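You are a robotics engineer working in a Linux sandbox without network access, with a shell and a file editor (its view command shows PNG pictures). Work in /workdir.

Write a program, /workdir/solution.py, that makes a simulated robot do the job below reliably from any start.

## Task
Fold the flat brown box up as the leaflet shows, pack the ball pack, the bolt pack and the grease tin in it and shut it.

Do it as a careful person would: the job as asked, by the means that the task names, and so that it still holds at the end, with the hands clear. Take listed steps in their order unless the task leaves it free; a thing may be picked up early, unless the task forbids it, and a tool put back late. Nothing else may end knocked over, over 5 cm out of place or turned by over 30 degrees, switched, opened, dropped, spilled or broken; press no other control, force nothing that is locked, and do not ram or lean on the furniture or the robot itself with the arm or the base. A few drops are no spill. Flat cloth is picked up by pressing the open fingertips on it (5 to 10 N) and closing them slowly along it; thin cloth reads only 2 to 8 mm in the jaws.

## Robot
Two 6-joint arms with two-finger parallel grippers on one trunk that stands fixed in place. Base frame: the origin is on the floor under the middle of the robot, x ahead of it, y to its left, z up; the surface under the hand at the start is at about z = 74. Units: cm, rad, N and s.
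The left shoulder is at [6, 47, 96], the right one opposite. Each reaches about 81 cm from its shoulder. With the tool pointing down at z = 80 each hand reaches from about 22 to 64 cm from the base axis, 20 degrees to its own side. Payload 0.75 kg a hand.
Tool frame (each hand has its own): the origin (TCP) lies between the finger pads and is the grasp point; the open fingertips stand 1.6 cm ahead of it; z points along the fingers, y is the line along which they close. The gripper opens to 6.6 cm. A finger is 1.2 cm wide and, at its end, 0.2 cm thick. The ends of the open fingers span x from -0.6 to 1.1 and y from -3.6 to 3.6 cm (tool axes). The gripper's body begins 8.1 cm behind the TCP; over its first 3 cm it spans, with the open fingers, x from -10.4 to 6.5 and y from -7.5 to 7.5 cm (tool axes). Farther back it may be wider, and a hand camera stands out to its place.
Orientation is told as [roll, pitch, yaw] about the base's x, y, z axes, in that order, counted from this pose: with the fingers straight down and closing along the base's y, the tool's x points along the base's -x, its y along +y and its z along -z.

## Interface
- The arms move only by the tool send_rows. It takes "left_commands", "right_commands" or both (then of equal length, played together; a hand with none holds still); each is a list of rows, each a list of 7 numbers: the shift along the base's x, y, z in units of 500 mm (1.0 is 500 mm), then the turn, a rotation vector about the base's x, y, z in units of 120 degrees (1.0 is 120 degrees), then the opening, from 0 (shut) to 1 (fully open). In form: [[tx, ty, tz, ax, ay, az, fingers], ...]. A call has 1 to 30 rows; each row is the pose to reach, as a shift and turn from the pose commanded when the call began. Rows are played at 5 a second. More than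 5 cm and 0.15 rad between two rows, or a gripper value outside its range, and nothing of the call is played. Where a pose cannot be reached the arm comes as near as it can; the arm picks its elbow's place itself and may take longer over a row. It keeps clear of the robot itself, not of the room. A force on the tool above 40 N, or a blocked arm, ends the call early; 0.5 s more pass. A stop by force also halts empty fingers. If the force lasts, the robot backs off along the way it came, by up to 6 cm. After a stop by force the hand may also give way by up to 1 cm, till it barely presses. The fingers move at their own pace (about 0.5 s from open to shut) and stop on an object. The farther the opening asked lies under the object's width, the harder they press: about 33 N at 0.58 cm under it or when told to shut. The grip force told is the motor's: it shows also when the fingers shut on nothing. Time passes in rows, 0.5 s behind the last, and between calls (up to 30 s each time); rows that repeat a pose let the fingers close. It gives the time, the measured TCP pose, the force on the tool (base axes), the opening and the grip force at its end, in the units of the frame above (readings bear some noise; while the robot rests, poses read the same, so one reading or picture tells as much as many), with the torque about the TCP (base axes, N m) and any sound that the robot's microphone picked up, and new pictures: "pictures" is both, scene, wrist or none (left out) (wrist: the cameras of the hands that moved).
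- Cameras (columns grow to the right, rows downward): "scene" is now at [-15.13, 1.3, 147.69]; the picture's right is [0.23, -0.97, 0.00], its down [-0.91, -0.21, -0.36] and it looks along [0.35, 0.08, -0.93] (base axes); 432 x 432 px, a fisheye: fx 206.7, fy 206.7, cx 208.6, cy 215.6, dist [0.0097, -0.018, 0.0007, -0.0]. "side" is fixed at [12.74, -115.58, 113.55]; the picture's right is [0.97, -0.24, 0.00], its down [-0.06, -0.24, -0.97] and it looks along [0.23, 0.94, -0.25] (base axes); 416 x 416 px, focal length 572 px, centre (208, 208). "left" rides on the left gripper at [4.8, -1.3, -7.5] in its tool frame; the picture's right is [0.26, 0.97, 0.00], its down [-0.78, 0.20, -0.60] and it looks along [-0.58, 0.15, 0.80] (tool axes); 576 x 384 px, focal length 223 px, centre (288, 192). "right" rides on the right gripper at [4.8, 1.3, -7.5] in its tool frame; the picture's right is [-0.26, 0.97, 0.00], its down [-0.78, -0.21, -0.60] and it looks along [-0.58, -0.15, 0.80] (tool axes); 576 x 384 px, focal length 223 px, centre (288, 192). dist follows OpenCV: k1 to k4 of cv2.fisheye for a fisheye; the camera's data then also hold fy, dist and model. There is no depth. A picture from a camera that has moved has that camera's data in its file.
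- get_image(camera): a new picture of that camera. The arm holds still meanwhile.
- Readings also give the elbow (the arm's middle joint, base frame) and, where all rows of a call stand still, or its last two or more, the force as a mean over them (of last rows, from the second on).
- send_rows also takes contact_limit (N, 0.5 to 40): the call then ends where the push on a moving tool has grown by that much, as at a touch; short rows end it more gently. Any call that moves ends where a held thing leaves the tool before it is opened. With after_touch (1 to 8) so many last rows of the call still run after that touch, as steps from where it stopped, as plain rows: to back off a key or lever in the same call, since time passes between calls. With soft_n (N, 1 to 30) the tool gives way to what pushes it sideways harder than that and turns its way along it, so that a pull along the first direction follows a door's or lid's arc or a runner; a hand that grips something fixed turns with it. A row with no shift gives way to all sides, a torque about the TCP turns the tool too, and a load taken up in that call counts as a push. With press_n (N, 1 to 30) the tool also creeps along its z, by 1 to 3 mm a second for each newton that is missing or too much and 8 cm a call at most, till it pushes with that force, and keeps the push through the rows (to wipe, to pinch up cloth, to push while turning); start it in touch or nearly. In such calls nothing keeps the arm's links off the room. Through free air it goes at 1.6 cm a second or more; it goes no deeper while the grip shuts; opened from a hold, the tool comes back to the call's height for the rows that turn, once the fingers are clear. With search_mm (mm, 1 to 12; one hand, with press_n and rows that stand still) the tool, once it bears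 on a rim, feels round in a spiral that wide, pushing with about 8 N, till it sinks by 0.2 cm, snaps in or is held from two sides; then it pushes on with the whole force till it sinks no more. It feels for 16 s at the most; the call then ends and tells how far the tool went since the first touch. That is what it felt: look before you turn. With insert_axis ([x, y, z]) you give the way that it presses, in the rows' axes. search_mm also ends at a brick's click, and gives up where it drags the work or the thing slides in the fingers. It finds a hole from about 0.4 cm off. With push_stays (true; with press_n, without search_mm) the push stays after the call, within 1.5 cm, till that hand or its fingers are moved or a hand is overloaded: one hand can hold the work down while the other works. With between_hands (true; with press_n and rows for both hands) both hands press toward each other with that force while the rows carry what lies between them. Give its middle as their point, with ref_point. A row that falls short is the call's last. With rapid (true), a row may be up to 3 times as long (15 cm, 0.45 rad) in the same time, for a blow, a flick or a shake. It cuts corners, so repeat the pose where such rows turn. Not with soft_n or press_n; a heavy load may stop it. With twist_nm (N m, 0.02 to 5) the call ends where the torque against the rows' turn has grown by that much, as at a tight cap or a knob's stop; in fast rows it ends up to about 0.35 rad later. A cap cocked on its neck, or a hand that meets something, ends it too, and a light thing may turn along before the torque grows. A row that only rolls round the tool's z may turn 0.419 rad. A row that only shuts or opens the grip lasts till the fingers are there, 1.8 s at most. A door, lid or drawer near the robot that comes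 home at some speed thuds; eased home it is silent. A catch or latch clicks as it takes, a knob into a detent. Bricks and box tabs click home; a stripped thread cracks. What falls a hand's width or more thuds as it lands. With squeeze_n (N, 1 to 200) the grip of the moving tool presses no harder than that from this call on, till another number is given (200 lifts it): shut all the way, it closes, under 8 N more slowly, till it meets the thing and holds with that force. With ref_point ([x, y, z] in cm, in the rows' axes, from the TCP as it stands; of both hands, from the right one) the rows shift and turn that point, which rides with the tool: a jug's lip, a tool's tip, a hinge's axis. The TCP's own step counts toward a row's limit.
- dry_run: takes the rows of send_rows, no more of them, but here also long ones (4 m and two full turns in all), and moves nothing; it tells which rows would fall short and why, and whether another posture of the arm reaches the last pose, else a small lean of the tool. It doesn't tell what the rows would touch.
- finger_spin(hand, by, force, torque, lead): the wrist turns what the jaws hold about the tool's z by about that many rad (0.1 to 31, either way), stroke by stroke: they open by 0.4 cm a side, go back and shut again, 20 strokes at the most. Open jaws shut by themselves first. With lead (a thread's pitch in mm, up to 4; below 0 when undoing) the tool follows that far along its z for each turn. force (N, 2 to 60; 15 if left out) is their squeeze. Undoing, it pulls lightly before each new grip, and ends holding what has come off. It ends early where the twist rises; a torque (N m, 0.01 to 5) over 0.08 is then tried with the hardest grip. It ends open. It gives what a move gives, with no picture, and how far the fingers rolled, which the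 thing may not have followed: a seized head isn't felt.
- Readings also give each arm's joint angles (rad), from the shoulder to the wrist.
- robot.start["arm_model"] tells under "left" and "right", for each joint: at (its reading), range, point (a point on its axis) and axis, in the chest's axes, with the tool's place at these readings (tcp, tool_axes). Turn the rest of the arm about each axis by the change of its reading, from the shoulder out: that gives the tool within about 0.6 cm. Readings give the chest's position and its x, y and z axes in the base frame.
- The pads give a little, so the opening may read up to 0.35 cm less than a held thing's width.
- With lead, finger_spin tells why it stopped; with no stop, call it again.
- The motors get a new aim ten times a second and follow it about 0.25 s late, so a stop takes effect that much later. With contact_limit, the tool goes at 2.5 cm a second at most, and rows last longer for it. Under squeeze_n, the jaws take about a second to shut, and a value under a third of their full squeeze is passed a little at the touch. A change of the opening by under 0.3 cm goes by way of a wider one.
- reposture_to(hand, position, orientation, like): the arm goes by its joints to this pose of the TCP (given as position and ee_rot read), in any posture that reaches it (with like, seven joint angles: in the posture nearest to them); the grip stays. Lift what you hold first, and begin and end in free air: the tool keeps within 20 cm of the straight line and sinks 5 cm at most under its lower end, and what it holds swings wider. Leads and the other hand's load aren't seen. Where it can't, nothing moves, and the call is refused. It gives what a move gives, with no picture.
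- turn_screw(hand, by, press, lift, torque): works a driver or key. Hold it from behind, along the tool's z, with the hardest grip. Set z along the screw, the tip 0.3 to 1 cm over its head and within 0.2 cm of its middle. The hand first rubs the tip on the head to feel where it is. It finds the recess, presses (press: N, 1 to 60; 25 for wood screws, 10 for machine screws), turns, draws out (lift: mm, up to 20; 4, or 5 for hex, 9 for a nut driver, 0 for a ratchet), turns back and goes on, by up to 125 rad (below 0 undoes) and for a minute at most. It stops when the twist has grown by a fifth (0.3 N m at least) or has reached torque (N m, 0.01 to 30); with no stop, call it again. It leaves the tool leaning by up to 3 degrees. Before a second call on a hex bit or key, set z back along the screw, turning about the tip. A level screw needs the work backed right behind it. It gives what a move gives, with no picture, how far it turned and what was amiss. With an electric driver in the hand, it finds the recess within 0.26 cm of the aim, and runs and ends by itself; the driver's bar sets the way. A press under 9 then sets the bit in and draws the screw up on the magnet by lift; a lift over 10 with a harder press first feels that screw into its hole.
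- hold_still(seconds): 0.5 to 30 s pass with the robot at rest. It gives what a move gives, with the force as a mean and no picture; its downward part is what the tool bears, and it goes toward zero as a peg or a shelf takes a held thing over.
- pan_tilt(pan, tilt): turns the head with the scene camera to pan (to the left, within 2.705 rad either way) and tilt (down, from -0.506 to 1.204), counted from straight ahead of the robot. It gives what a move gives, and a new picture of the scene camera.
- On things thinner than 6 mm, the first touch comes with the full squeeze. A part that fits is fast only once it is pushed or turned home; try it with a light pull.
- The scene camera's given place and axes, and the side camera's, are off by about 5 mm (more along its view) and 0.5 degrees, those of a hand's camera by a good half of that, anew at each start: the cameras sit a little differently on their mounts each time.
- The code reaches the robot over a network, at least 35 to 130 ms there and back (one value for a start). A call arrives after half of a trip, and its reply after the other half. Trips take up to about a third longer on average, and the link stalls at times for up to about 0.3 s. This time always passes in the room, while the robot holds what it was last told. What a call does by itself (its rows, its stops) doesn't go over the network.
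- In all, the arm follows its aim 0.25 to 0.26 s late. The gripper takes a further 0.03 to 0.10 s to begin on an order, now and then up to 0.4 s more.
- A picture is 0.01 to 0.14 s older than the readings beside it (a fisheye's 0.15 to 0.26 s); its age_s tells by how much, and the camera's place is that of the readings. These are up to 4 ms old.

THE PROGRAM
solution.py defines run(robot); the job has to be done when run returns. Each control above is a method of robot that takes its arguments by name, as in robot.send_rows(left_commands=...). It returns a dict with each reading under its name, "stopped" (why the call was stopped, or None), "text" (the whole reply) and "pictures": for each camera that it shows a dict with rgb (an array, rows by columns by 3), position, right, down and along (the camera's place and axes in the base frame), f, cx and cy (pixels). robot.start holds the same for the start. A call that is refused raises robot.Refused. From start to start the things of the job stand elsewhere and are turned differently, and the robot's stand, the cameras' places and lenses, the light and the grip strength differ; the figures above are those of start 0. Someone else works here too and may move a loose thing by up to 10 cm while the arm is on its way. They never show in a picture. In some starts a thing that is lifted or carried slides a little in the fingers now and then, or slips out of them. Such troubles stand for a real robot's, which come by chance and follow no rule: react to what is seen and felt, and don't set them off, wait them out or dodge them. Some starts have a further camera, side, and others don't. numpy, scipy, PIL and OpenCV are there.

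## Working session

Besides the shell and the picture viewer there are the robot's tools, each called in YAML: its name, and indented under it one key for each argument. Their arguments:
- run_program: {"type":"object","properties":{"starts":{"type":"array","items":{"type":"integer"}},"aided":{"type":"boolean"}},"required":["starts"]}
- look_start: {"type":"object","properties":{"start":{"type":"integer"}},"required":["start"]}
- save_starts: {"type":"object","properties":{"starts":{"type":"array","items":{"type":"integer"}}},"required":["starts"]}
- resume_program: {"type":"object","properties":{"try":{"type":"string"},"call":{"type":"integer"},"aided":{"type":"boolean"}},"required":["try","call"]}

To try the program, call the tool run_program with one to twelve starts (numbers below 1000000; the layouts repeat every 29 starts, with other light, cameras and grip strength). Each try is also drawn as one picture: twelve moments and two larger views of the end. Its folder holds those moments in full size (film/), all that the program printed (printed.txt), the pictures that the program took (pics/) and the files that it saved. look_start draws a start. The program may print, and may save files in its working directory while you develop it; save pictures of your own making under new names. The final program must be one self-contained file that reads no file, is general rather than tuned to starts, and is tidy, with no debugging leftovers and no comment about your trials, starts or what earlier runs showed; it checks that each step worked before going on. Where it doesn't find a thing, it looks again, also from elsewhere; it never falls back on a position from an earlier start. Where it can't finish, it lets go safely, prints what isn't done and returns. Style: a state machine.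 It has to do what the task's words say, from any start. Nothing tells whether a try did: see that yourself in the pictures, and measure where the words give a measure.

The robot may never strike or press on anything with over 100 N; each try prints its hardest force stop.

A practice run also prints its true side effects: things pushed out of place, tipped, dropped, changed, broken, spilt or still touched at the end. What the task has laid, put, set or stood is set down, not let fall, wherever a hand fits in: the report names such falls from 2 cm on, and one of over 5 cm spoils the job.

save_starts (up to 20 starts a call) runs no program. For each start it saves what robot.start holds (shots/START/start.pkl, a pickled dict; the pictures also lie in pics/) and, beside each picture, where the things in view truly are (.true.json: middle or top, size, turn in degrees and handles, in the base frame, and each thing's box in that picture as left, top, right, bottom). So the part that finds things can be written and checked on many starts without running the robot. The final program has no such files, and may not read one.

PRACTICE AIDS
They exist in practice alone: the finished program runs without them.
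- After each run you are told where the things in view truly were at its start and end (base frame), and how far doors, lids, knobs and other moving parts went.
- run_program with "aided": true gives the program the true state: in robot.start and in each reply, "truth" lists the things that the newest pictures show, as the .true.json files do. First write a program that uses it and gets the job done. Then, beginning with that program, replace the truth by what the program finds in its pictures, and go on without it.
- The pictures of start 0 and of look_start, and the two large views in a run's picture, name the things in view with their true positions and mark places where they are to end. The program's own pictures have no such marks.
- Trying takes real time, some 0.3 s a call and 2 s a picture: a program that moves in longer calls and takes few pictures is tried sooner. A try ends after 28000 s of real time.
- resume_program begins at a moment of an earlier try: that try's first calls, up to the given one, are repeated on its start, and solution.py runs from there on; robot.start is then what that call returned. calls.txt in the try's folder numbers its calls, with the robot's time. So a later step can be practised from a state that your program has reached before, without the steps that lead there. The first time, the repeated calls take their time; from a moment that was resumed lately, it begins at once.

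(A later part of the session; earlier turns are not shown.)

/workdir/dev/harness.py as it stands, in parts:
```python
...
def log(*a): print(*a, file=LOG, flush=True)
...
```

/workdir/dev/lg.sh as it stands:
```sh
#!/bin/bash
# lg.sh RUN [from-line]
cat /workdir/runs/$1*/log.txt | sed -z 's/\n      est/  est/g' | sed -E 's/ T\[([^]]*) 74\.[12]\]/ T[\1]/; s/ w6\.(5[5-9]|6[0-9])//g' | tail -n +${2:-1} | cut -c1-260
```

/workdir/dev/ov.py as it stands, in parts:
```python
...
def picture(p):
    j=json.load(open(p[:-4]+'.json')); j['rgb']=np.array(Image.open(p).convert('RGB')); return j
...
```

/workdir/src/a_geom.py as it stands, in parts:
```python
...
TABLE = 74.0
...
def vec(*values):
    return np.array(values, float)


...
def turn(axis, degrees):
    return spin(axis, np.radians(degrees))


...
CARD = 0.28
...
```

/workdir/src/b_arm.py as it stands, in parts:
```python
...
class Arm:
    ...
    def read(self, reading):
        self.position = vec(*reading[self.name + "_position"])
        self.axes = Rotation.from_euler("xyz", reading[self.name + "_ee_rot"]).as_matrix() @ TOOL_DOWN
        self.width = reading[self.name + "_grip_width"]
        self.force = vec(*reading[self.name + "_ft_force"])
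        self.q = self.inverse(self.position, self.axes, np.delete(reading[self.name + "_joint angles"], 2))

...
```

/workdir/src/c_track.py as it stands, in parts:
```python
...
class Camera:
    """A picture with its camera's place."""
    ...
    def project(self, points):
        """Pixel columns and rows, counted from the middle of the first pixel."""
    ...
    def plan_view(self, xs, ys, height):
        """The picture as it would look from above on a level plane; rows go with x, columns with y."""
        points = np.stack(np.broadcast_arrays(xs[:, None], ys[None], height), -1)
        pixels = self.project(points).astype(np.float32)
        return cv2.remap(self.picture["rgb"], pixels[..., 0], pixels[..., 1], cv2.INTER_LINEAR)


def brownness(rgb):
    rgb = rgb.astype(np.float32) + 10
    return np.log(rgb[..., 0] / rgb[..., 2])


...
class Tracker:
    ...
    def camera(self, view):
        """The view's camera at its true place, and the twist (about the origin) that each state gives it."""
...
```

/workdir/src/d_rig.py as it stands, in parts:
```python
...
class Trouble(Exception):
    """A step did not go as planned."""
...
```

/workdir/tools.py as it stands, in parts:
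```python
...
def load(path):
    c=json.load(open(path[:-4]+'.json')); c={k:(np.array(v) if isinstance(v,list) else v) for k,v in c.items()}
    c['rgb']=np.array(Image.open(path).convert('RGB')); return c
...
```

```bash
cd /workdir; dev/lg.sh 020
```

```text
25 t=53 |l [2.64 0.04 2.03] d[0.14 0.34 -0.03] e0.3 F[-2 2 1]
26 see left 0.95/76 est[39.9 -5.2] 5.0 T[40.0 -5.8] 5 FS=82/81
27 t=55 |l [2.52 -0.37 0.52] d[-0.01 -0.00 -0.04] e0.9 F[-0 1 23]
28 t=57 |r [-11.57 -4.86 8.54] d[-0.10 0.14 0.03] e0.5 F[4 3 -1]
29 t=59 |r [-11.33 -4.98 1.78] d[-0.05 0.02 0.07] e0.2 F[-3 -3 2]
30 see right 0.74/75 est[39.9 -5.5] 4.4 T[40.0 -5.8] 5 FS=82/81
31 t=63 |r [-9.68 -4.98 3.28] d[-0.89 -0.11 -0.37] e1.9 F[-19 -9 4] |l [2.70 -0.10 0.51] d[0.07 0.05 -0.05] e1.0 F[3 6 23] w6.49  est[39.9 -5.5] 4.4 T[40.2 -5.8] 5 FS=82/81 NS=0/30
32 t=66 |r [-2.90 -5.56 4.88] d[1.03 -0.56 0.15] e1.0 F[-4 -3 1] |l [2.77 -0.09 0.52] d[0.14 0.05 -0.04] e1.0 F[-2 3 21]  est[39.9 -5.5] 4.4 T[40.2 -5.8] 6 FS=82/81 NS=0/9
34 t=69 |r [-8.11 -4.98 3.88] d[-0.03 0.02 -0.13] e0.2 F[4 4 -2]  est[39.9 -5.5] 4.4 T[40.2 -5.8] 6 FS=82/81 NS=0/9
35 t=71 |r [-3.00 -5.60 4.78] d[0.94 -0.60 0.05] e1.0 F[-5 -2 1]  est[39.9 -5.5] 4.4 T[40.2 -5.8] 6 FS=82/81 NS=0/9
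37 t=93 |r [-8.18 -5.03 3.87] d[-0.10 -0.03 -0.14] e0.3 F[4 3 -3]  est[39.9 -5.5] 4.4 T[40.2 -5.8] 6 FS=82/81 NS=0/9
38 t=95 |r [-3.03 -5.51 4.86] d[0.91 -0.51 0.12] e0.9 F[-4 -3 1]  est[39.9 -5.5] 4.4 T[40.2 -5.8] 6 FS=82/81 NS=0/9
41 t=138 |r [-8.15 -5.06 3.95] d[-0.08 -0.06 -0.06] e0.4 F[5 4 -3]  est[39.9 -5.5] 4.4 T[40.2 -5.8] 6 FS=82/81 NS=0/9
42 t=140 |r [-2.96 -5.62 4.83] d[0.97 -0.62 0.09] e1.3 F[-4 -4 2]  est[39.9 -5.5] 4.4 T[40.2 -5.8] 6 FS=82/81 NS=0/9
45 t=203 |r [-8.09 -5.04 3.95] d[-0.01 -0.04 -0.06] e0.2 F[5 4 -3]  est[39.9 -5.5] 4.4 T[40.2 -5.8] 6 FS=82/81 NS=0/9
46 t=205 |r [-2.96 -5.61 4.80] d[0.98 -0.61 0.07] e1.1 F[-5 -3 1]  est[39.9 -5.5] 4.4 T[40.2 -5.8] 6 FS=82/81 NS=0/9
END 46 t=205 est[39.9 -5.5] 4.4 T[40.2 -5.8] 6 FS=82/81 NS=0/9
```

```bash
cd /workdir; cat > dev/items_sheet.py <<'E'
import sys,glob,json,pickle
sys.argv=['x']; exec(open('/workdir/dev/ov.py').read().split("if __name__")[0])
tiles=[]
for s in range(20):
    p=sorted(glob.glob(f'/workdir/shots/{s}/pics/*scene.png'))[0]; pic=picture(p); C=Camera(pic)
    xs=np.arange(70,16,-0.25); ys=np.arange(52,-4,-0.25)
    im=Image.fromarray(C.plan_view(xs,ys,76.0)); D=ImageDraw.Draw(im); D.text((2,2),str(s),fill=(255,255,0)); tiles.append(im)
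w,h=tiles[0].size; W=Image.new('RGB',(5*w,4*h))
for k,t in enumerate(tiles): W.paste(t,(k%5*w,k//5*h))
W.save('/workdir/v/o.png')
E
python3 dev/items_sheet.py; ls runs/016_start*/pics runs/017*/pics
```

```text
runs/016_start10/pics:
000_left.json
000_left.png
000_right.json
000_right.png
000_scene.json
000_scene.png
000_side.json
000_side.png

runs/016_start13/pics:
000_left.json
000_left.png
000_right.json
000_right.png
000_scene.json
000_scene.png
000_side.json
000_side.png

runs/016_start2/pics:
000_left.json
000_left.png
000_right.json
000_right.png
000_scene.json
000_scene.png
000_side.json
000_side.png

runs/017_start2/pics:
000_left.json
000_left.png
000_right.json
000_right.png
000_scene.json
000_scene.png
000_side.json
000_side.png
002_scene.json
002_scene.png
004_left.json
004_left.png
005_right.json
005_right.png
008_left.json
008_left.png
009_right.json
009_right.png
011_left.json
011_left.png
016_right.json
016_right.png
020_right.json
020_right.png
021_right.json
021_right.png
022_right.json
022_right.png
023_right.json
023_right.png
024_right.json
024_right.png
026_right.json
026_right.png
027_right.json
027_right.png
029_right.json
029_right.png
033_right.json
033_right.png
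034_right.json
034_right.png
035_right.json
035_right.png
036_right.json
036_right.png
037_right.json
037_right.png
039_right.json
039_right.png
040_right.json
040_right.png
041_right.json
041_right.png
042_right.json
042_right.png
043_right.json
043_right.png
```

View /workdir/v/o.png

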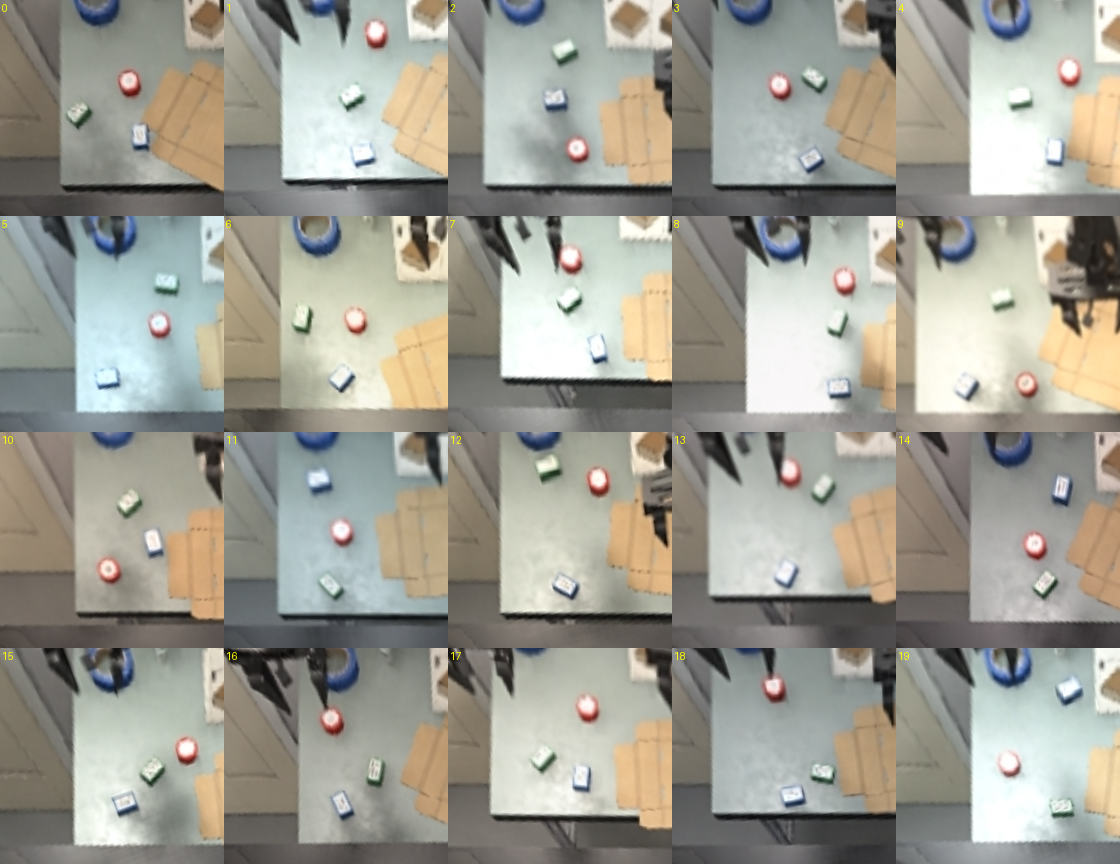

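```bash
cd /workdir; python3 - <<'E'
import glob,json
from PIL import Image,ImageDraw
tiles=[]
for s in range(20):
    p=sorted(glob.glob(f'/workdir/shots/{s}/pics/*left.png'))[0]; t=json.load(open(p[:-4]+'.true.json')); im=Image.open(p).convert('RGB')
    t=t if isinstance(t,list) else t['things']
    for x in t:
        if x['name'] in('ball pack','bolt pack','grease tin'):
            b=[v for k,v in x.items() if 'box' in k][0]
            if isinstance(b,dict): b=list(b.values())[0]
            c=((b[0]+b[2])//2,(b[1]+b[3])//2); q=im.crop((c[0]-36,c[1]-36,c[0]+36,c[1]+36)).resize((144,144),Image.LANCZOS); ImageDraw.Draw(q).text((2,2),str(s),fill=(255,255,0)); tiles.append(q)
tiles=tiles[:32]
W=Image.new('RGB',(8*144,4*144))
for k,t in enumerate(tiles): W.paste(t,(k%8*144,k//8*144))
W.save('v/o.png'); print(len(tiles))
for s in range(20):
    t=json.load(open(sorted(glob.glob(f'/workdir/shots/{s}/pics/*scene.true.json'))[0])); t=t if isinstance(t,list) else t['things']
    print(s,[(x['name'][:4],x['centre'][:2],int(x['yaw'])) for x in t if x['name'] in('ball pack','bolt pack','grease tin','flat brown box')])
E
```

```text
Traceback (most recent call last):
  File "<stdin>", line 9, in <module>
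IndexError: list index out of range
```

View /workdir/v/o.png

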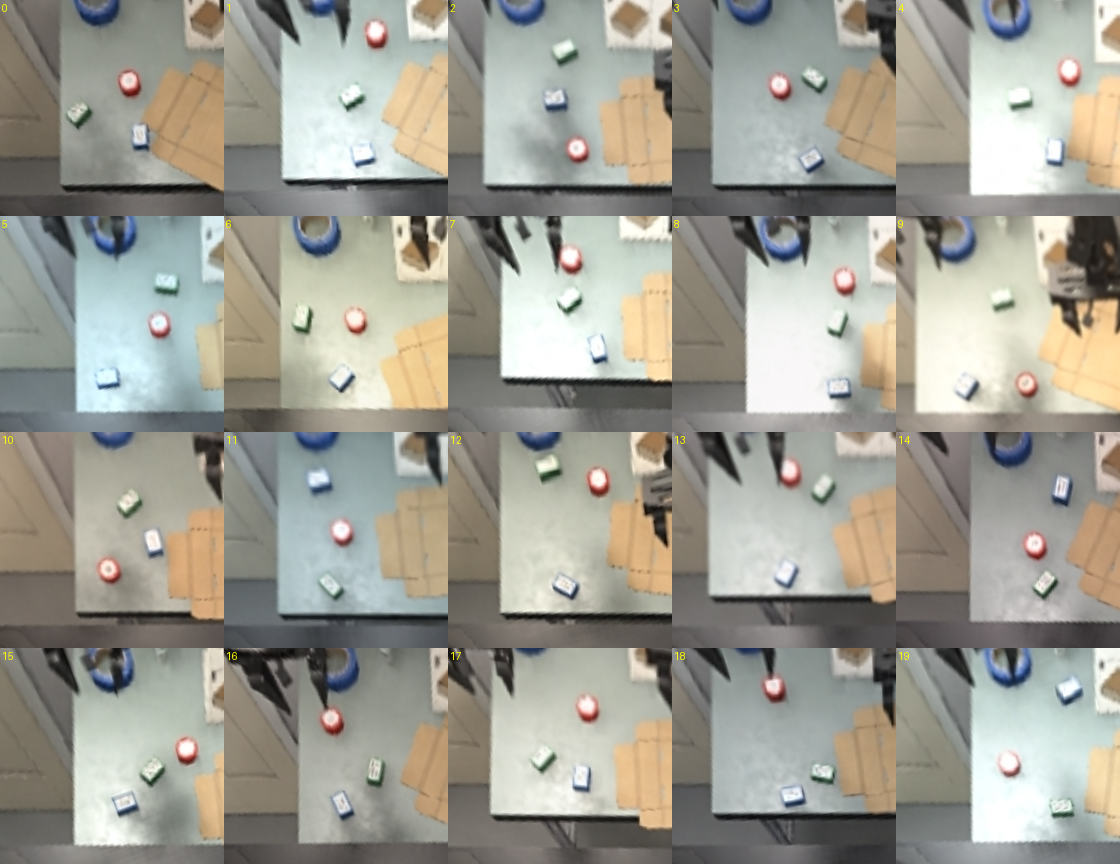

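```bash
cd /workdir; python3 - <<'E'
import glob,json
from PIL import Image,ImageDraw
tiles=[]
for s in range(20):
    p=sorted(glob.glob(f'/workdir/shots/{s}/pics/*left.png'))[0]; t=json.load(open(p[:-4]+'.true.json')); im=Image.open(p).convert('RGB')
    if s==0: print(str(t)[:600])
    t=t if isinstance(t,list) else t['things']
    for x in t:
        if x['name'] in('ball pack','bolt pack','grease tin'):
            b=[v for k,v in x.items() if k not in('name','centre','size','yaw','tilt','foot_top_z')]
            if not b: continue
            b=b[0]
            if isinstance(b,dict): b=list(b.values())[0]
            c=((b[0]+b[2])//2,(b[1]+b[3])//2); q=im.crop((c[0]-36,c[1]-36,c[0]+36,c[1]+36)).resize((144,144),Image.LANCZOS); ImageDraw.Draw(q).text((2,2),str(s),fill=(255,255,0)); tiles.append(q)
tiles=tiles[:32]
W=Image.new('RGB',(8*144,4*144))
for k,t in enumerate(tiles): W.paste(t,(k%8*144,k//8*144))
W.save('v/o.png'); print(len(tiles))
for s in range(20):
    t=json.load(open(sorted(glob.glob(f'/workdir/shots/{s}/pics/*scene.true.json'))[0])); t=t if isinstance(t,list) else t['things']
    print(s,' '.join(f"{x['name'][:4]}({x['centre'][0]:.0f},{x['centre'][1]:.0f},{int(x['yaw'])%360-180})" for x in t if x['name'] in('ball pack','bolt pack','grease tin','flat brown box')))
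E
```

```text
{'time_s': 0.0, 'things': [{'name': 'flat brown box', 'centre': [39.0, -2.7, 74.1], 'size': [17.3, 16.3, 0.3], 'yaw': 152.0, 'tilt': 0, 'foot_top_z': [74.0, 74.3], 'box': [0, 0, 49, 78]}, {'name': 'ball pack', 'centre': [36.6, 17.8, 75.0], 'size': [5.4, 3.8, 2.0], 'yaw': -179.0, 'tilt': 0, 'foot_top_z': [74.0, 76.0], 'box': [131, 0, 173, 18]}, {'name': 'flat brown box inside', 'top': [38.9, -2.8, 74.3], 'size': [14.6, 12.6], 'yaw': 152.0}, {'name': 'bolt pack', 'centre': [42.8, 33.5, 75.0], 'size': [5.6, 3.4, 2.0], 'yaw': -44.0, 'tilt': 0, 'foot_top_z': [74.0, 76.0], 'box': [251, 52, 299, 101]
32
0 flat(39,-3,-28) ball(37,18,1) bolt(43,34,136) grea(50,20,16)
1 flat(39,-7,-26) ball(30,18,105) bolt(45,21,122) grea(60,14,163)
2 flat(40,-6,6) ball(46,25,96) bolt(58,23,119) grea(33,20,177)
3 flat(41,-6,-22) ball(31,18,122) bolt(51,17,-127) grea(50,26,-73)
4 flat(37,-11,-8) ball(32,12,175) bolt(46,21,101) grea(52,9,-175)
5 flat(37,-17,6) ball(30,26,-82) bolt(53,11,82) grea(43,12,-176)
6 flat(33,-7,18) ball(30,23,139) bolt(44,33,169) grea(44,19,-131)
7 flat(44,-12,3) ball(37,14,13) bolt(49,21,-48) grea(59,21,-16)
8 flat(36,-15,-4) ball(28,10,94) bolt(45,10,160) grea(55,8,91)
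9 flat(38,-4,-20) ball(28,35,-34) bolt(51,26,-75) grea(29,20,146)
10 flat(37,-9,2) ball(42,14,13) bolt(52,20,-47) grea(35,25,-54)
11 flat(44,-6,6) ball(58,28,105) bolt(32,25,45) grea(45,22,44)
12 flat(44,-8,-6) ball(31,22,61) bolt(61,26,-68) grea(57,14,-136)
13 flat(44,-8,14) ball(35,24,153) bolt(56,14,-36) grea(60,23,-113)
14 flat(38,-11,-24) ball(55,11,169) bolt(31,15,-40) grea(41,17,29)
15 flat(34,-17,6) ball(32,21,111) bolt(40,14,137) grea(45,5,-12)
16 flat(39,-13,-19) ball(31,22,25) bolt(40,14,170) grea(53,25,-67)
17 flat(41,-8,4) ball(39,20,175) bolt(44,30,137) grea(57,19,-115)
18 flat(45,-8,8) ball(34,22,102) bolt(40,15,79) grea(61,27,-68)
19 flat(36,-15,-7) ball(59,9,-59) bolt(30,11,93) grea(41,24,-21)
```

View /workdir/v/o.png

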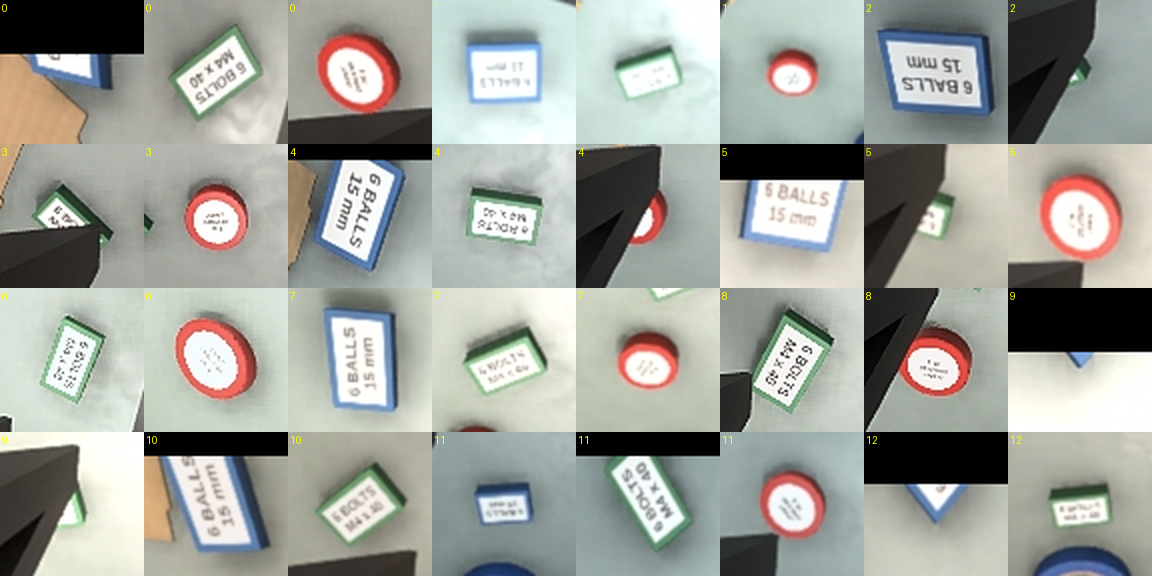

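```bash
cd /workdir; cat > src/e_items.py <<'E'
# ---------------------------------------------------------------- seeing the table and the things to pack

ITEM_HEIGHT = 2.0


class Item:
    """A thing to pack: its top is a rim of one colour round a white label."""

    def __init__(self, name, tint, size, label, berth):
        self.name, self.tint, self.size, self.label, self.berth = name, tint, vec(*size), vec(*label), vec(*berth, CARD)
        self.round = size[0] == size[1]
        self.centre, self.yaw = None, 0.0

    def template(self, cell, yaw):
        """Weights that reward colour on the rim and punish it on the label and round the thing."""
        steps = np.arange(-int(5 / cell), int(5 / cell) + 1) * cell
        local = np.stack(np.meshgrid(steps, steps, indexing="ij"), -1) @ turn(Z, yaw)[:2, :2]

        def beyond(size):
            return np.linalg.norm(local, axis=-1) - size[0] / 2 if self.round else (np.abs(local) - size / 2).max(-1)

        label, body = beyond(self.label), beyond(self.size)
        parts = ((label > 0) & (body < 0), 1), ((label < 0) & (label > -1), -1), ((body > 0.8) & (body < 1.8), -0.6)
        return sum(weight * part / part.sum() for part, weight in parts).astype(np.float32)

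    def find(self, camera, middle, span, cell, floor=0.0):
        """Searches a square of the table. Returns how well the best place matches, with its centre and yaw."""
        xs, ys = (middle[k] + np.arange(-span - 5, span + 5, cell) for k in (0, 1))
        plan = camera.plan_view(xs, ys, TABLE + floor + ITEM_HEIGHT).astype(np.float32)
        logs = np.log(plan + 25)
        table = (plan.max(2) > 70) & (brownness(plan) < 0.3)
        if table.any():
            logs -= np.median(logs[table], 0)
        colour = np.clip(self.tint(*np.moveaxis(logs, 2, 0)), 0, None) * (plan.max(2) > 35)
        evidence = np.tanh(colour / 0.25).astype(np.float32)
        best = (-1, None, 0)
        for yaw in [0] if self.round else np.arange(-90, 90, 4):
            template = self.template(cell, yaw)
            _, score, _, (column, row) = cv2.minMaxLoc(cv2.matchTemplate(evidence, template, cv2.TM_CCORR))
            if score > best[0]:
                best = (score, vec(xs[row + len(template) // 2], ys[column + len(template) // 2], TABLE + floor), float(yaw))
        return best


def things_to_pack():
    return [Item("ball pack", lambda r, g, b: np.minimum(b - g, (b - r) / 2), (5.4, 3.8), (4.65, 3.1), (-3.2, 2.2)),
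            Item("bolt pack", lambda r, g, b: g - np.maximum(r, b), (5.6, 3.4), (4.85, 2.75), (3.2, 2.2)),
            Item("grease tin", lambda r, g, b: (r - g - 1.5 * np.abs(g - b)) / 2, (5.4, 5.4), (3.8, 3.8), (0, -3.9))]


class Table:
    """The table's near and left edges, and where it is bare, from a picture of the scene."""

    CELL = 0.4

    def __init__(self, camera):
        self.xs, self.ys = np.arange(14, 70, self.CELL), np.arange(-2, 56, self.CELL)
        logs = cv2.GaussianBlur(np.log(camera.plan_view(self.xs, self.ys, TABLE).astype(np.float32) + 20), (0, 0), 0.8)
        along_x, along_y = (np.abs(np.roll(logs, 2, k) - np.roll(logs, -2, k)).max(2) for k in (0, 1))
        self.left = self.first_edge(self.ys, np.percentile(along_y[(self.xs > 33) & (self.xs < 58)], 40, 0), self.ys > 25)
        stretch = (self.ys > self.left - 24) & (self.ys < self.left - 2)
        self.near = self.first_edge(self.xs[::-1], np.percentile(along_x[:, stretch], 40, 1)[::-1], self.xs[::-1] < 38)
        self.room = cv2.distanceTransform((np.hypot(along_x, along_y) < 0.3).astype(np.uint8), cv2.DIST_L2, 5) * self.CELL

    @staticmethod
    def first_edge(places, steps, allowed):
        for k in np.flatnonzero(allowed[:-4]):
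            if steps[k] > 0.08 and steps[k] == steps[k:k + 4].max():
                return places[k]
        raise Trouble("an edge of the table doesn't show")

    def bare_spots(self, radius):
        """Points of the table that have nothing within that radius."""
        x, y = np.meshgrid(self.xs, self.ys, indexing="ij")
        bare = (self.room > radius) & (x > self.near + radius) & (y < self.left - radius)
        return np.c_[x[bare], y[bare], np.full(bare.sum(), TABLE)]


E
cat > dev/t2.py <<'E'
import sys,glob,json,pickle,time
sys.argv=['x']; exec(open('/workdir/dev/ov.py').read().split("if __name__")[0])
for s in range(20):
    o=f'{s:2d}'
    for cam in ('scene','left'):
        p=sorted(glob.glob(f'/workdir/shots/{s}/pics/*{cam}.png'))[0]; pic=picture(p); C=Camera(pic)
        T={x['name']:x for x in json.load(open(sorted(glob.glob(f'/workdir/shots/{s}/pics/*scene.true.json'))[0]))['things']}
        t0=time.time()
        for it in things_to_pack():
            t=T[it.name]
            sc,c,yaw=it.find(C,(44,22),22,0.25) if cam=='scene' else it.find(C,t['centre'],12,0.12)
            o+=f" {sc:.2f}/{np.linalg.norm(c[:2]-t['centre'][:2]):.1f}"+('' if it.round else f"/{(yaw-t['yaw']+90)%180-90:+.0f}")
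        if cam=='scene':
            tb=Table(C); o+=f' near {tb.near:.1f} left {tb.left:.1f} spots {(tb.bare_spots(4.5)[:,1]>26).sum()}'
        o+=f' {time.time()-t0:.1f}s |'
    print(o)
E
python3 dev/t2.py
```

```text
 0 0.14/0.8/+5 0.15/1.4/+6 0.29/0.9 near 24.8 left 38.0 spots 668 0.3s | 0.20/1.1/+1 0.50/0.7/+2 0.81/1.2 0.6s |
 1 0.20/1.1/-7 0.12/1.1/+4 0.26/1.9 near 26.4 left 38.8 spots 1138 0.2s | 0.51/1.2/+1 0.29/1.1/+0 0.52/1.2 0.5s |
 2 0.11/0.9/-2 0.09/1.0/+3 0.32/0.5 near 24.8 left 44.4 spots 1664 0.2s | 0.66/0.6/+6 0.09/1.4/-33 0.01/10.9 0.4s |
 3 0.15/0.8/+4 0.13/1.1/+1 0.24/0.9 near 24.8 left 43.2 spots 1760 0.3s | 0.00/0.2/-16 0.31/1.4/+9 0.76/1.3 0.6s |
 4 0.17/0.3/-1 0.09/0.8/+81 0.30/0.4 near 22.4 left 34.4 spots 462 0.2s | 0.48/1.5/-5 0.40/1.7/-7 0.27/0.9 0.5s |
 5 0.18/0.4/-4 0.10/1.2/-84 0.25/0.4 near 22.0 left 34.0 spots 393 0.2s | 0.30/1.4/+0 0.16/1.5/+4 0.72/1.5 0.4s |
 6 0.08/0.2/+3 0.24/0.2/+1 0.29/0.3 near 23.2 left 39.2 spots 531 0.2s | 0.01/16.3/-77 0.42/2.0/-3 0.74/2.1 0.5s |
 7 0.16/0.8/-7 0.15/0.6/+2 0.26/1.0 near 30.8 left 40.0 spots 711 0.2s | 0.56/1.4/-3 0.35/2.4/-2 0.59/3.5 0.5s |
 8 0.15/0.8/+0 0.11/1.1/+2 0.22/1.0 near 22.0 left 34.8 spots 561 0.2s | 0.00/13.7/+48 0.48/0.7/-2 0.73/1.0 0.5s |
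 9 0.03/5.7/+32 0.09/1.4/+77 0.26/0.8 near 22.0 left 48.4 spots 2123 0.2s | 0.05/3.3/+84 0.13/0.9/+5 0.00/10.9 0.5s |
10 0.07/0.7/-7 0.15/0.7/+1 0.37/0.9 near 26.0 left 34.4 spots 343 0.2s | 0.38/2.0/+5 0.44/0.9/+5 0.00/8.9 0.5s |
11 0.05/0.6/-11 0.07/0.4/+5 0.23/0.7 near 25.6 left 39.6 spots 512 0.2s | 0.38/1.4/+5 0.42/1.1/+1 0.64/1.3 0.4s |
12 0.15/1.0/+1 0.13/1.2/-10 0.40/1.2 near 26.0 left 40.0 spots 1118 0.2s | 0.16/0.2/+89 0.33/2.4/-2 0.02/6.9 0.4s |
13 0.11/0.3/+1 0.11/0.3/+2 0.16/0.4 near 30.4 left 44.4 spots 1417 0.3s | 0.42/0.3/+1 0.41/0.7/+2 0.67/0.7 0.5s |
14 0.16/1.2/+5 0.17/0.8/+2 0.37/1.3 near 23.6 left 34.4 spots 623 0.2s | 0.33/2.2/+5 0.39/0.9/+2 0.63/1.4 0.5s |
15 0.15/0.6/-1 0.17/0.8/+5 0.40/0.7 near 21.6 left 34.8 spots 403 0.2s | 0.24/1.0/-1 0.56/0.9/+1 0.83/0.9 0.6s |
16 0.12/0.5/+1 0.21/0.7/+0 0.26/0.5 near 22.4 left 34.4 spots 161 0.3s | 0.51/1.2/+1 0.53/1.0/+0 0.70/1.2 0.6s |
17 0.12/1.7/-1 0.14/2.1/+5 0.27/1.9 near 29.2 left 42.4 spots 995 0.2s | 0.46/1.0/+3 0.37/1.9/+5 0.32/2.1 0.6s |
18 0.17/0.8/-8 0.15/0.8/-5 0.20/1.0 near 29.6 left 43.2 spots 1522 0.3s | 0.48/0.9/+0 0.41/0.9/-1 0.49/1.2 0.5s |
19 0.17/0.1/+9 0.15/0.3/+1 0.17/0.3 near 22.8 left 34.0 spots 310 0.3s | 0.36/1.6/-3 0.30/2.2/+1 0.12/1.7 0.6s |
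```

```bash
cd /workdir; python3 - <<'E'
import re
s=open('src/e_items.py').read()
s=s.replace('''        parts = ((label > 0) & (body < 0), 1), ((label < 0) & (label > -1), -1), ((body > 0.8) & (body < 1.8), -0.6)
''','''        if cell > 0.2:  # too far off to tell the rim from the label
            parts = ((body > -0.8) & (body < 0.4), 1), ((body > 1.4) & (body < 2.4), -2)
        else:
            parts = ((label > 0) & (body < 0), 1), ((label < 0) & (label > -1), -1), ((body > 0.8) & (body < 1.8), -0.6)
''').replace("int(5 / cell), int(5 / cell) + 1","int(5.5 / cell), int(5.5 / cell) + 1")
open('src/e_items.py','w').write(s)
E
cat > dev/t2.py <<'E'
import sys,glob,json,pickle,time
sys.argv=['x']; exec(open('/workdir/dev/ov.py').read().split("if __name__")[0])
for s in range(20):
    o=f'{s:2d}'
    p=sorted(glob.glob(f'/workdir/shots/{s}/pics/*scene.png'))[0]; pic=picture(p); C=Camera(pic)
    T={x['name']:x for x in json.load(open(p[:-4]+'.true.json'))['things']}
    for it in things_to_pack():
        t=T[it.name]
        sc,c,yaw=it.find(C,(45,20),25,0.25)
        q=dict(pic); q['rgb']=pic['rgb'].copy(); u=C.project(vec(*t['centre'])); m=np.zeros(q['rgb'].shape[:2],np.uint8); cv2.circle(m,(int(u[0]),int(u[1])),12,1,-1); q['rgb']=cv2.inpaint(q['rgb'],m,3,cv2.INPAINT_TELEA)
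        s2,c2,_=it.find(Camera(q),(45,20),25,0.25)
        o+=f" | {sc:.2f}/{np.linalg.norm(c[:2]-t['centre'][:2]):.1f}"+('' if it.round else f"/{(yaw-t['yaw']+90)%180-90:+03.0f}")+f" 2nd {s2:.2f}@{c2[0]:.0f},{c2[1]:.0f}"
    print(o)
E
python3 dev/t2.py
```

```text
 0 | 0.30/1.0/+01 2nd 0.29@66,27 | 0.27/1.6/+06 2nd 0.02@66,36 | 0.54/1.0 2nd 0.01@24,4
 1 | 0.49/39.4/-03 2nd 0.49@69,27 | 0.16/1.0/+00 2nd 0.00@54,9 | 0.48/1.4 2nd 0.02@62,3
 2 | 0.27/21.6/-10 2nd 0.27@66,32 | 0.21/1.5/-01 2nd 0.01@55,12 | 0.50/0.7 2nd 0.02@24,4
 3 | 0.25/38.2/-36 2nd 0.25@66,32 | 0.18/1.3/-03 2nd 0.00@53,12 | 0.49/1.3 2nd 0.03@61,3
 4 | 0.29/32.6/-05 2nd 0.28@64,22 | 0.12/3.5/+01 2nd 0.04@50,4 | 0.40/0.2 2nd 0.01@69,25
 5 | 0.09/33.8/-88 2nd 0.09@64,26 | 0.07/0.2/+00 2nd 0.00@20,-4 | 0.32/0.3 2nd 0.02@60,-3
 6 | 0.33/33.4/-53 2nd 0.33@63,27 | 0.25/0.5/-03 2nd 0.02@69,30 | 0.35/0.1 2nd 0.01@67,5
 7 | 0.14/0.8/+01 2nd 0.04@60,-2 | 0.18/0.5/+02 2nd 0.01@60,36 | 0.40/0.9 2nd 0.02@67,-2
 8 | 0.41/36.0/+00 2nd 0.41@62,23 | 0.16/1.3/+02 2nd 0.05@24,4 | 0.41/1.2 2nd 0.01@58,38
 9 | 0.34/32.5/-60 2nd 0.33@61,37 | 0.13/2.3/+05 2nd 0.02@50,18 | 0.42/1.0 2nd 0.04@46,10
10 | 0.27/28.0/+73 2nd 0.27@68,22 | 0.23/0.4/+01 2nd 0.01@58,-4 | 0.43/0.9 2nd 0.01@68,-4
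11 | 0.21/10.2/-19 2nd 0.08@66,30 | 0.10/0.2/+01 2nd 0.00@55,7 | 0.41/0.6 2nd 0.03@68,-4
12 | 0.29/0.7/-03 2nd 0.29@68,28 | 0.23/0.6/-02 2nd 0.03@58,8 | 0.51/1.0 2nd 0.03@54,-4
13 | 0.21/0.4/+01 2nd 0.11@69,32 | 0.18/0.3/-02 2nd 0.00@66,21 | 0.40/0.4 2nd 0.03@66,8
14 | 0.35/0.9/-03 2nd 0.25@64,22 | 0.20/0.8/+02 2nd 0.01@54,4 | 0.48/1.1 2nd 0.01@56,0
15 | 0.36/30.7/+83 2nd 0.36@62,26 | 0.19/1.0/+05 2nd 0.02@68,16 | 0.53/0.7 2nd 0.03@68,26
16 | 0.41/30.4/+61 2nd 0.41@62,23 | 0.23/0.9/+00 2nd 0.01@49,3 | 0.51/0.8 2nd 0.01@68,24
17 | 0.27/1.9/+03 2nd 0.07@69,33 | 0.20/2.4/+01 2nd 0.01@60,9 | 0.45/2.1 2nd 0.03@59,44
18 | 0.30/36.9/-12 2nd 0.30@69,33 | 0.19/1.0/-01 2nd 0.00@66,40 | 0.52/1.2 2nd 0.03@66,9
19 | 0.32/14.1/-35 2nd 0.31@63,22 | 0.20/0.3/-03 2nd 0.02@64,32 | 0.30/0.3 2nd 0.01@34,20
```

```bash
cd /workdir; python3 - <<'E'
s=open('src/e_items.py').read()
s=s.replace('''        evidence = np.tanh(colour / 0.25).astype(np.float32)
''','''        evidence = np.tanh(colour / 0.25).astype(np.float32)
        _, blobs, measures, _ = cv2.connectedComponentsWithStats((evidence > 0.45).astype(np.uint8))
        too_large = np.r_[False, measures[1:, 2:4].max(1) * cell > 9.5]
        evidence[cv2.dilate(too_large[blobs].astype(np.uint8), np.ones((7, 7), np.uint8)) > 0] = 0
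''').replace("parts = ((body > -0.8) & (body < 0.4), 1), ((body > 1.4) & (body < 2.4), -2)","parts = ((body > -0.7) & (body < 0.3), 1), (label < -0.4, -0.4), ((body > 1.4) & (body < 2.4), -2)")
open('src/e_items.py','w').write(s)
E
python3 dev/t2.py
```

```text
 0 | 0.25/1.0/+05 2nd 0.02@68,28 | 0.24/1.6/+06 2nd 0.01@55,0 | 0.52/1.0 2nd 0.02@24,4
 1 | 0.19/0.9/-03 2nd 0.17@69,27 | 0.16/0.9/+00 2nd 0.00@54,9 | 0.46/1.4 2nd 0.02@65,34
 2 | 0.18/0.9/-02 2nd 0.01@55,4 | 0.18/1.3/+03 2nd 0.01@64,40 | 0.49/0.7 2nd 0.02@24,4
 3 | 0.19/0.8/+00 2nd 0.01@58,4 | 0.18/1.3/+01 2nd 0.00@53,12 | 0.44/0.9 2nd 0.02@24,-2
 4 | 0.24/0.3/-01 2nd 0.02@48,22 | 0.10/0.7/-07 2nd 0.02@66,23 | 0.41/0.2 2nd 0.01@69,25
 5 | 0.01/39.3/+72 2nd 0.01@69,24 | 0.08/0.2/+00 2nd 0.00@20,-4 | 0.34/0.3 2nd 0.02@56,-2
 6 | 0.21/0.2/-01 2nd 0.02@44,35 | 0.25/0.3/+01 2nd 0.02@69,30 | 0.37/0.3 2nd 0.01@69,29
 7 | 0.11/0.8/-03 2nd 0.01@60,-2 | 0.18/0.4/-02 2nd 0.01@58,34 | 0.40/0.6 2nd 0.01@68,-2
 8 | 0.23/0.8/+00 2nd 0.10@69,24 | 0.15/1.3/-02 2nd 0.02@24,4 | 0.40/1.2 2nd 0.01@67,24
 9 | 0.07/40.9/+44 2nd 0.08@69,40 | 0.12/2.1/+01 2nd 0.01@58,43 | 0.40/0.8 2nd 0.03@66,38
10 | 0.20/0.7/-03 2nd 0.01@57,-1 | 0.22/0.7/+05 2nd 0.01@50,2 | 0.46/0.9 2nd 0.01@68,-2
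11 | 0.10/0.6/+89 2nd 0.02@26,-3 | 0.10/0.2/-03 2nd 0.01@55,7 | 0.39/0.7 2nd 0.01@51,39
12 | 0.27/0.8/-03 2nd 0.01@63,31 | 0.19/0.9/-06 2nd 0.01@57,8 | 0.53/1.0 2nd 0.02@54,-4
13 | 0.18/0.3/+05 2nd 0.06@69,32 | 0.17/0.3/+02 2nd 0.00@68,21 | 0.34/0.2 2nd 0.02@26,20
14 | 0.28/0.9/+01 2nd 0.02@69,24 | 0.21/0.8/-02 2nd 0.01@50,8 | 0.49/1.1 2nd 0.01@56,-0
15 | 0.24/0.9/-01 2nd 0.22@63,26 | 0.19/1.0/+05 2nd 0.01@62,33 | 0.55/0.7 2nd 0.03@68,26
16 | 0.18/0.7/-03 2nd 0.01@60,44 | 0.24/0.9/+00 2nd 0.01@50,3 | 0.48/0.6 2nd 0.02@68,24
17 | 0.23/1.9/+03 2nd 0.01@66,32 | 0.20/2.2/+01 2nd 0.01@60,9 | 0.43/2.1 2nd 0.00@44,9
18 | 0.23/0.8/-04 2nd 0.03@69,33 | 0.19/1.0/-01 2nd 0.00@65,41 | 0.45/1.2 2nd 0.01@47,10
19 | 0.29/0.1/+09 2nd 0.01@69,25 | 0.20/0.3/+01 2nd 0.02@66,23 | 0.29/0.3 2nd 0.01@68,25
```

```bash
cd /workdir; python3 - <<'E'
s=open('src/e_items.py').read()
a=s.index("        if cell > 0.2:"); b=s.index("        return sum(weight")
s=s[:a]+"        parts = ((label > 0) & (body < 0), 1), ((label < 0) & (label > -1), -1), ((body > 0.8) & (body < 1.8), -0.6)\n"+s[b:]
a=s.index("        _, blobs, measures"); b=s.index("        best = (-1")
s=s[:a]+s[b:]
s=s.replace("int(5.5 / cell), int(5.5 / cell) + 1","int(5 / cell), int(5 / cell) + 1")
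open('src/e_items.py','w').write(s)
E
cat > dev/t2.py <<'E'
import sys,glob,json,pickle,time
sys.argv=['x']; exec(open('/workdir/dev/ov.py').read().split("if __name__")[0])
for s in range(20):
    o=f'{s:2d}'
    p=sorted(glob.glob(f'/workdir/shots/{s}/pics/*left.png'))[0]; pic=picture(p); C=Camera(pic)
    T={x['name']:x for x in json.load(open(p[:-8]+'scene.true.json'))['things']}; t0=time.time()
    for it in things_to_pack():
        t=T[it.name]
        sc,c,yaw=it.find(C,(45,20),25,0.15)
        q=dict(pic); q['rgb']=pic['rgb'].copy(); u=C.project(vec(*t['centre'])); cv2.circle(q['rgb'],(int(u[0]),int(u[1])),42,(128,128,128),-1)
        s2,c2,_=it.find(Camera(q),(45,20),25,0.15)
        o+=f" | {sc:.2f}/{np.linalg.norm(c[:2]-t['centre'][:2]):.1f} 2nd {s2:.2f}@{c2[0]:.0f},{c2[1]:.0f}"
    print(o,f'{(time.time()-t0)/2:.1f}s')
E
python3 dev/t2.py
```

```text
 0 | 0.22/1.2 2nd 0.13@38,18 | 0.51/0.7 2nd 0.02@43,17 | 0.79/1.1 2nd 0.01@69,-3 0.9s
 1 | 0.50/1.2 2nd 0.06@69,34 | 0.27/1.2 2nd 0.01@25,3 | 0.53/1.2 2nd 0.01@43,18 0.6s
 2 | 0.66/0.6 2nd 0.11@70,38 | 0.09/1.4 2nd 0.01@42,17 | 0.02/33.6 2nd 0.02@62,2 0.6s
 3 | 0.13/43.0 2nd 0.13@70,36 | 0.31/1.3 2nd 0.01@69,29 | 0.73/1.2 2nd 0.02@63,13 0.5s
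 4 | 0.49/1.6 2nd 0.13@70,25 | 0.42/1.7 2nd 0.03@50,5 | 0.28/0.8 2nd 0.01@57,41 0.6s
 5 | 0.31/1.4 2nd 0.15@67,25 | 0.15/1.5 2nd 0.03@46,-4 | 0.66/1.5 2nd 0.00@69,22 0.7s
 6 | 0.12/41.1 2nd 0.12@70,32 | 0.46/2.0 2nd 0.02@31,38 | 0.72/2.1 2nd 0.01@42,41 0.8s
 7 | 0.55/1.4 2nd 0.01@54,22 | 0.30/2.3 2nd 0.01@31,7 | 0.58/3.4 2nd 0.01@64,2 0.6s
 8 | 0.16/43.9 2nd 0.16@69,26 | 0.52/0.7 2nd 0.01@30,33 | 0.68/0.9 2nd 0.00@54,43 0.6s
 9 | 0.14/39.3 2nd 0.14@68,37 | 0.13/0.9 2nd 0.01@41,23 | 0.01/35.3 2nd 0.01@55,-4 0.6s
10 | 0.34/2.1 2nd 0.10@70,18 | 0.46/0.9 2nd 0.03@44,7 | 0.01/38.6 2nd 0.01@66,2 0.6s
11 | 0.38/1.4 2nd 0.12@66,28 | 0.41/1.2 2nd 0.02@60,27 | 0.60/1.2 2nd 0.01@60,-0 0.7s
12 | 0.16/0.2 2nd 0.07@69,33 | 0.33/2.4 2nd 0.05@62,33 | 0.01/6.9 2nd 0.01@69,12 0.6s
13 | 0.42/0.4 2nd 0.02@55,13 | 0.41/0.6 2nd 0.01@69,16 | 0.67/0.7 2nd 0.02@63,10 0.7s
14 | 0.33/2.3 2nd 0.15@68,30 | 0.38/1.0 2nd 0.02@35,11 | 0.62/1.5 2nd 0.01@69,27 0.6s
15 | 0.24/1.0 2nd 0.16@66,26 | 0.61/0.9 2nd 0.03@38,0 | 0.77/0.9 2nd 0.00@67,23 0.7s
16 | 0.53/1.2 2nd 0.16@70,22 | 0.50/1.0 2nd 0.02@42,7 | 0.66/1.2 2nd 0.01@70,5 0.7s
17 | 0.46/1.1 2nd 0.07@69,41 | 0.35/1.9 2nd 0.01@40,14 | 0.32/2.1 2nd 0.01@52,16 0.6s
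18 | 0.46/0.9 2nd 0.01@34,18 | 0.42/0.8 2nd 0.01@63,8 | 0.49/1.2 2nd 0.00@28,16 0.7s
19 | 0.36/1.7 2nd 0.16@70,28 | 0.32/2.2 2nd 0.12@31,12 | 0.10/1.7 2nd 0.01@34,13 0.6s
```

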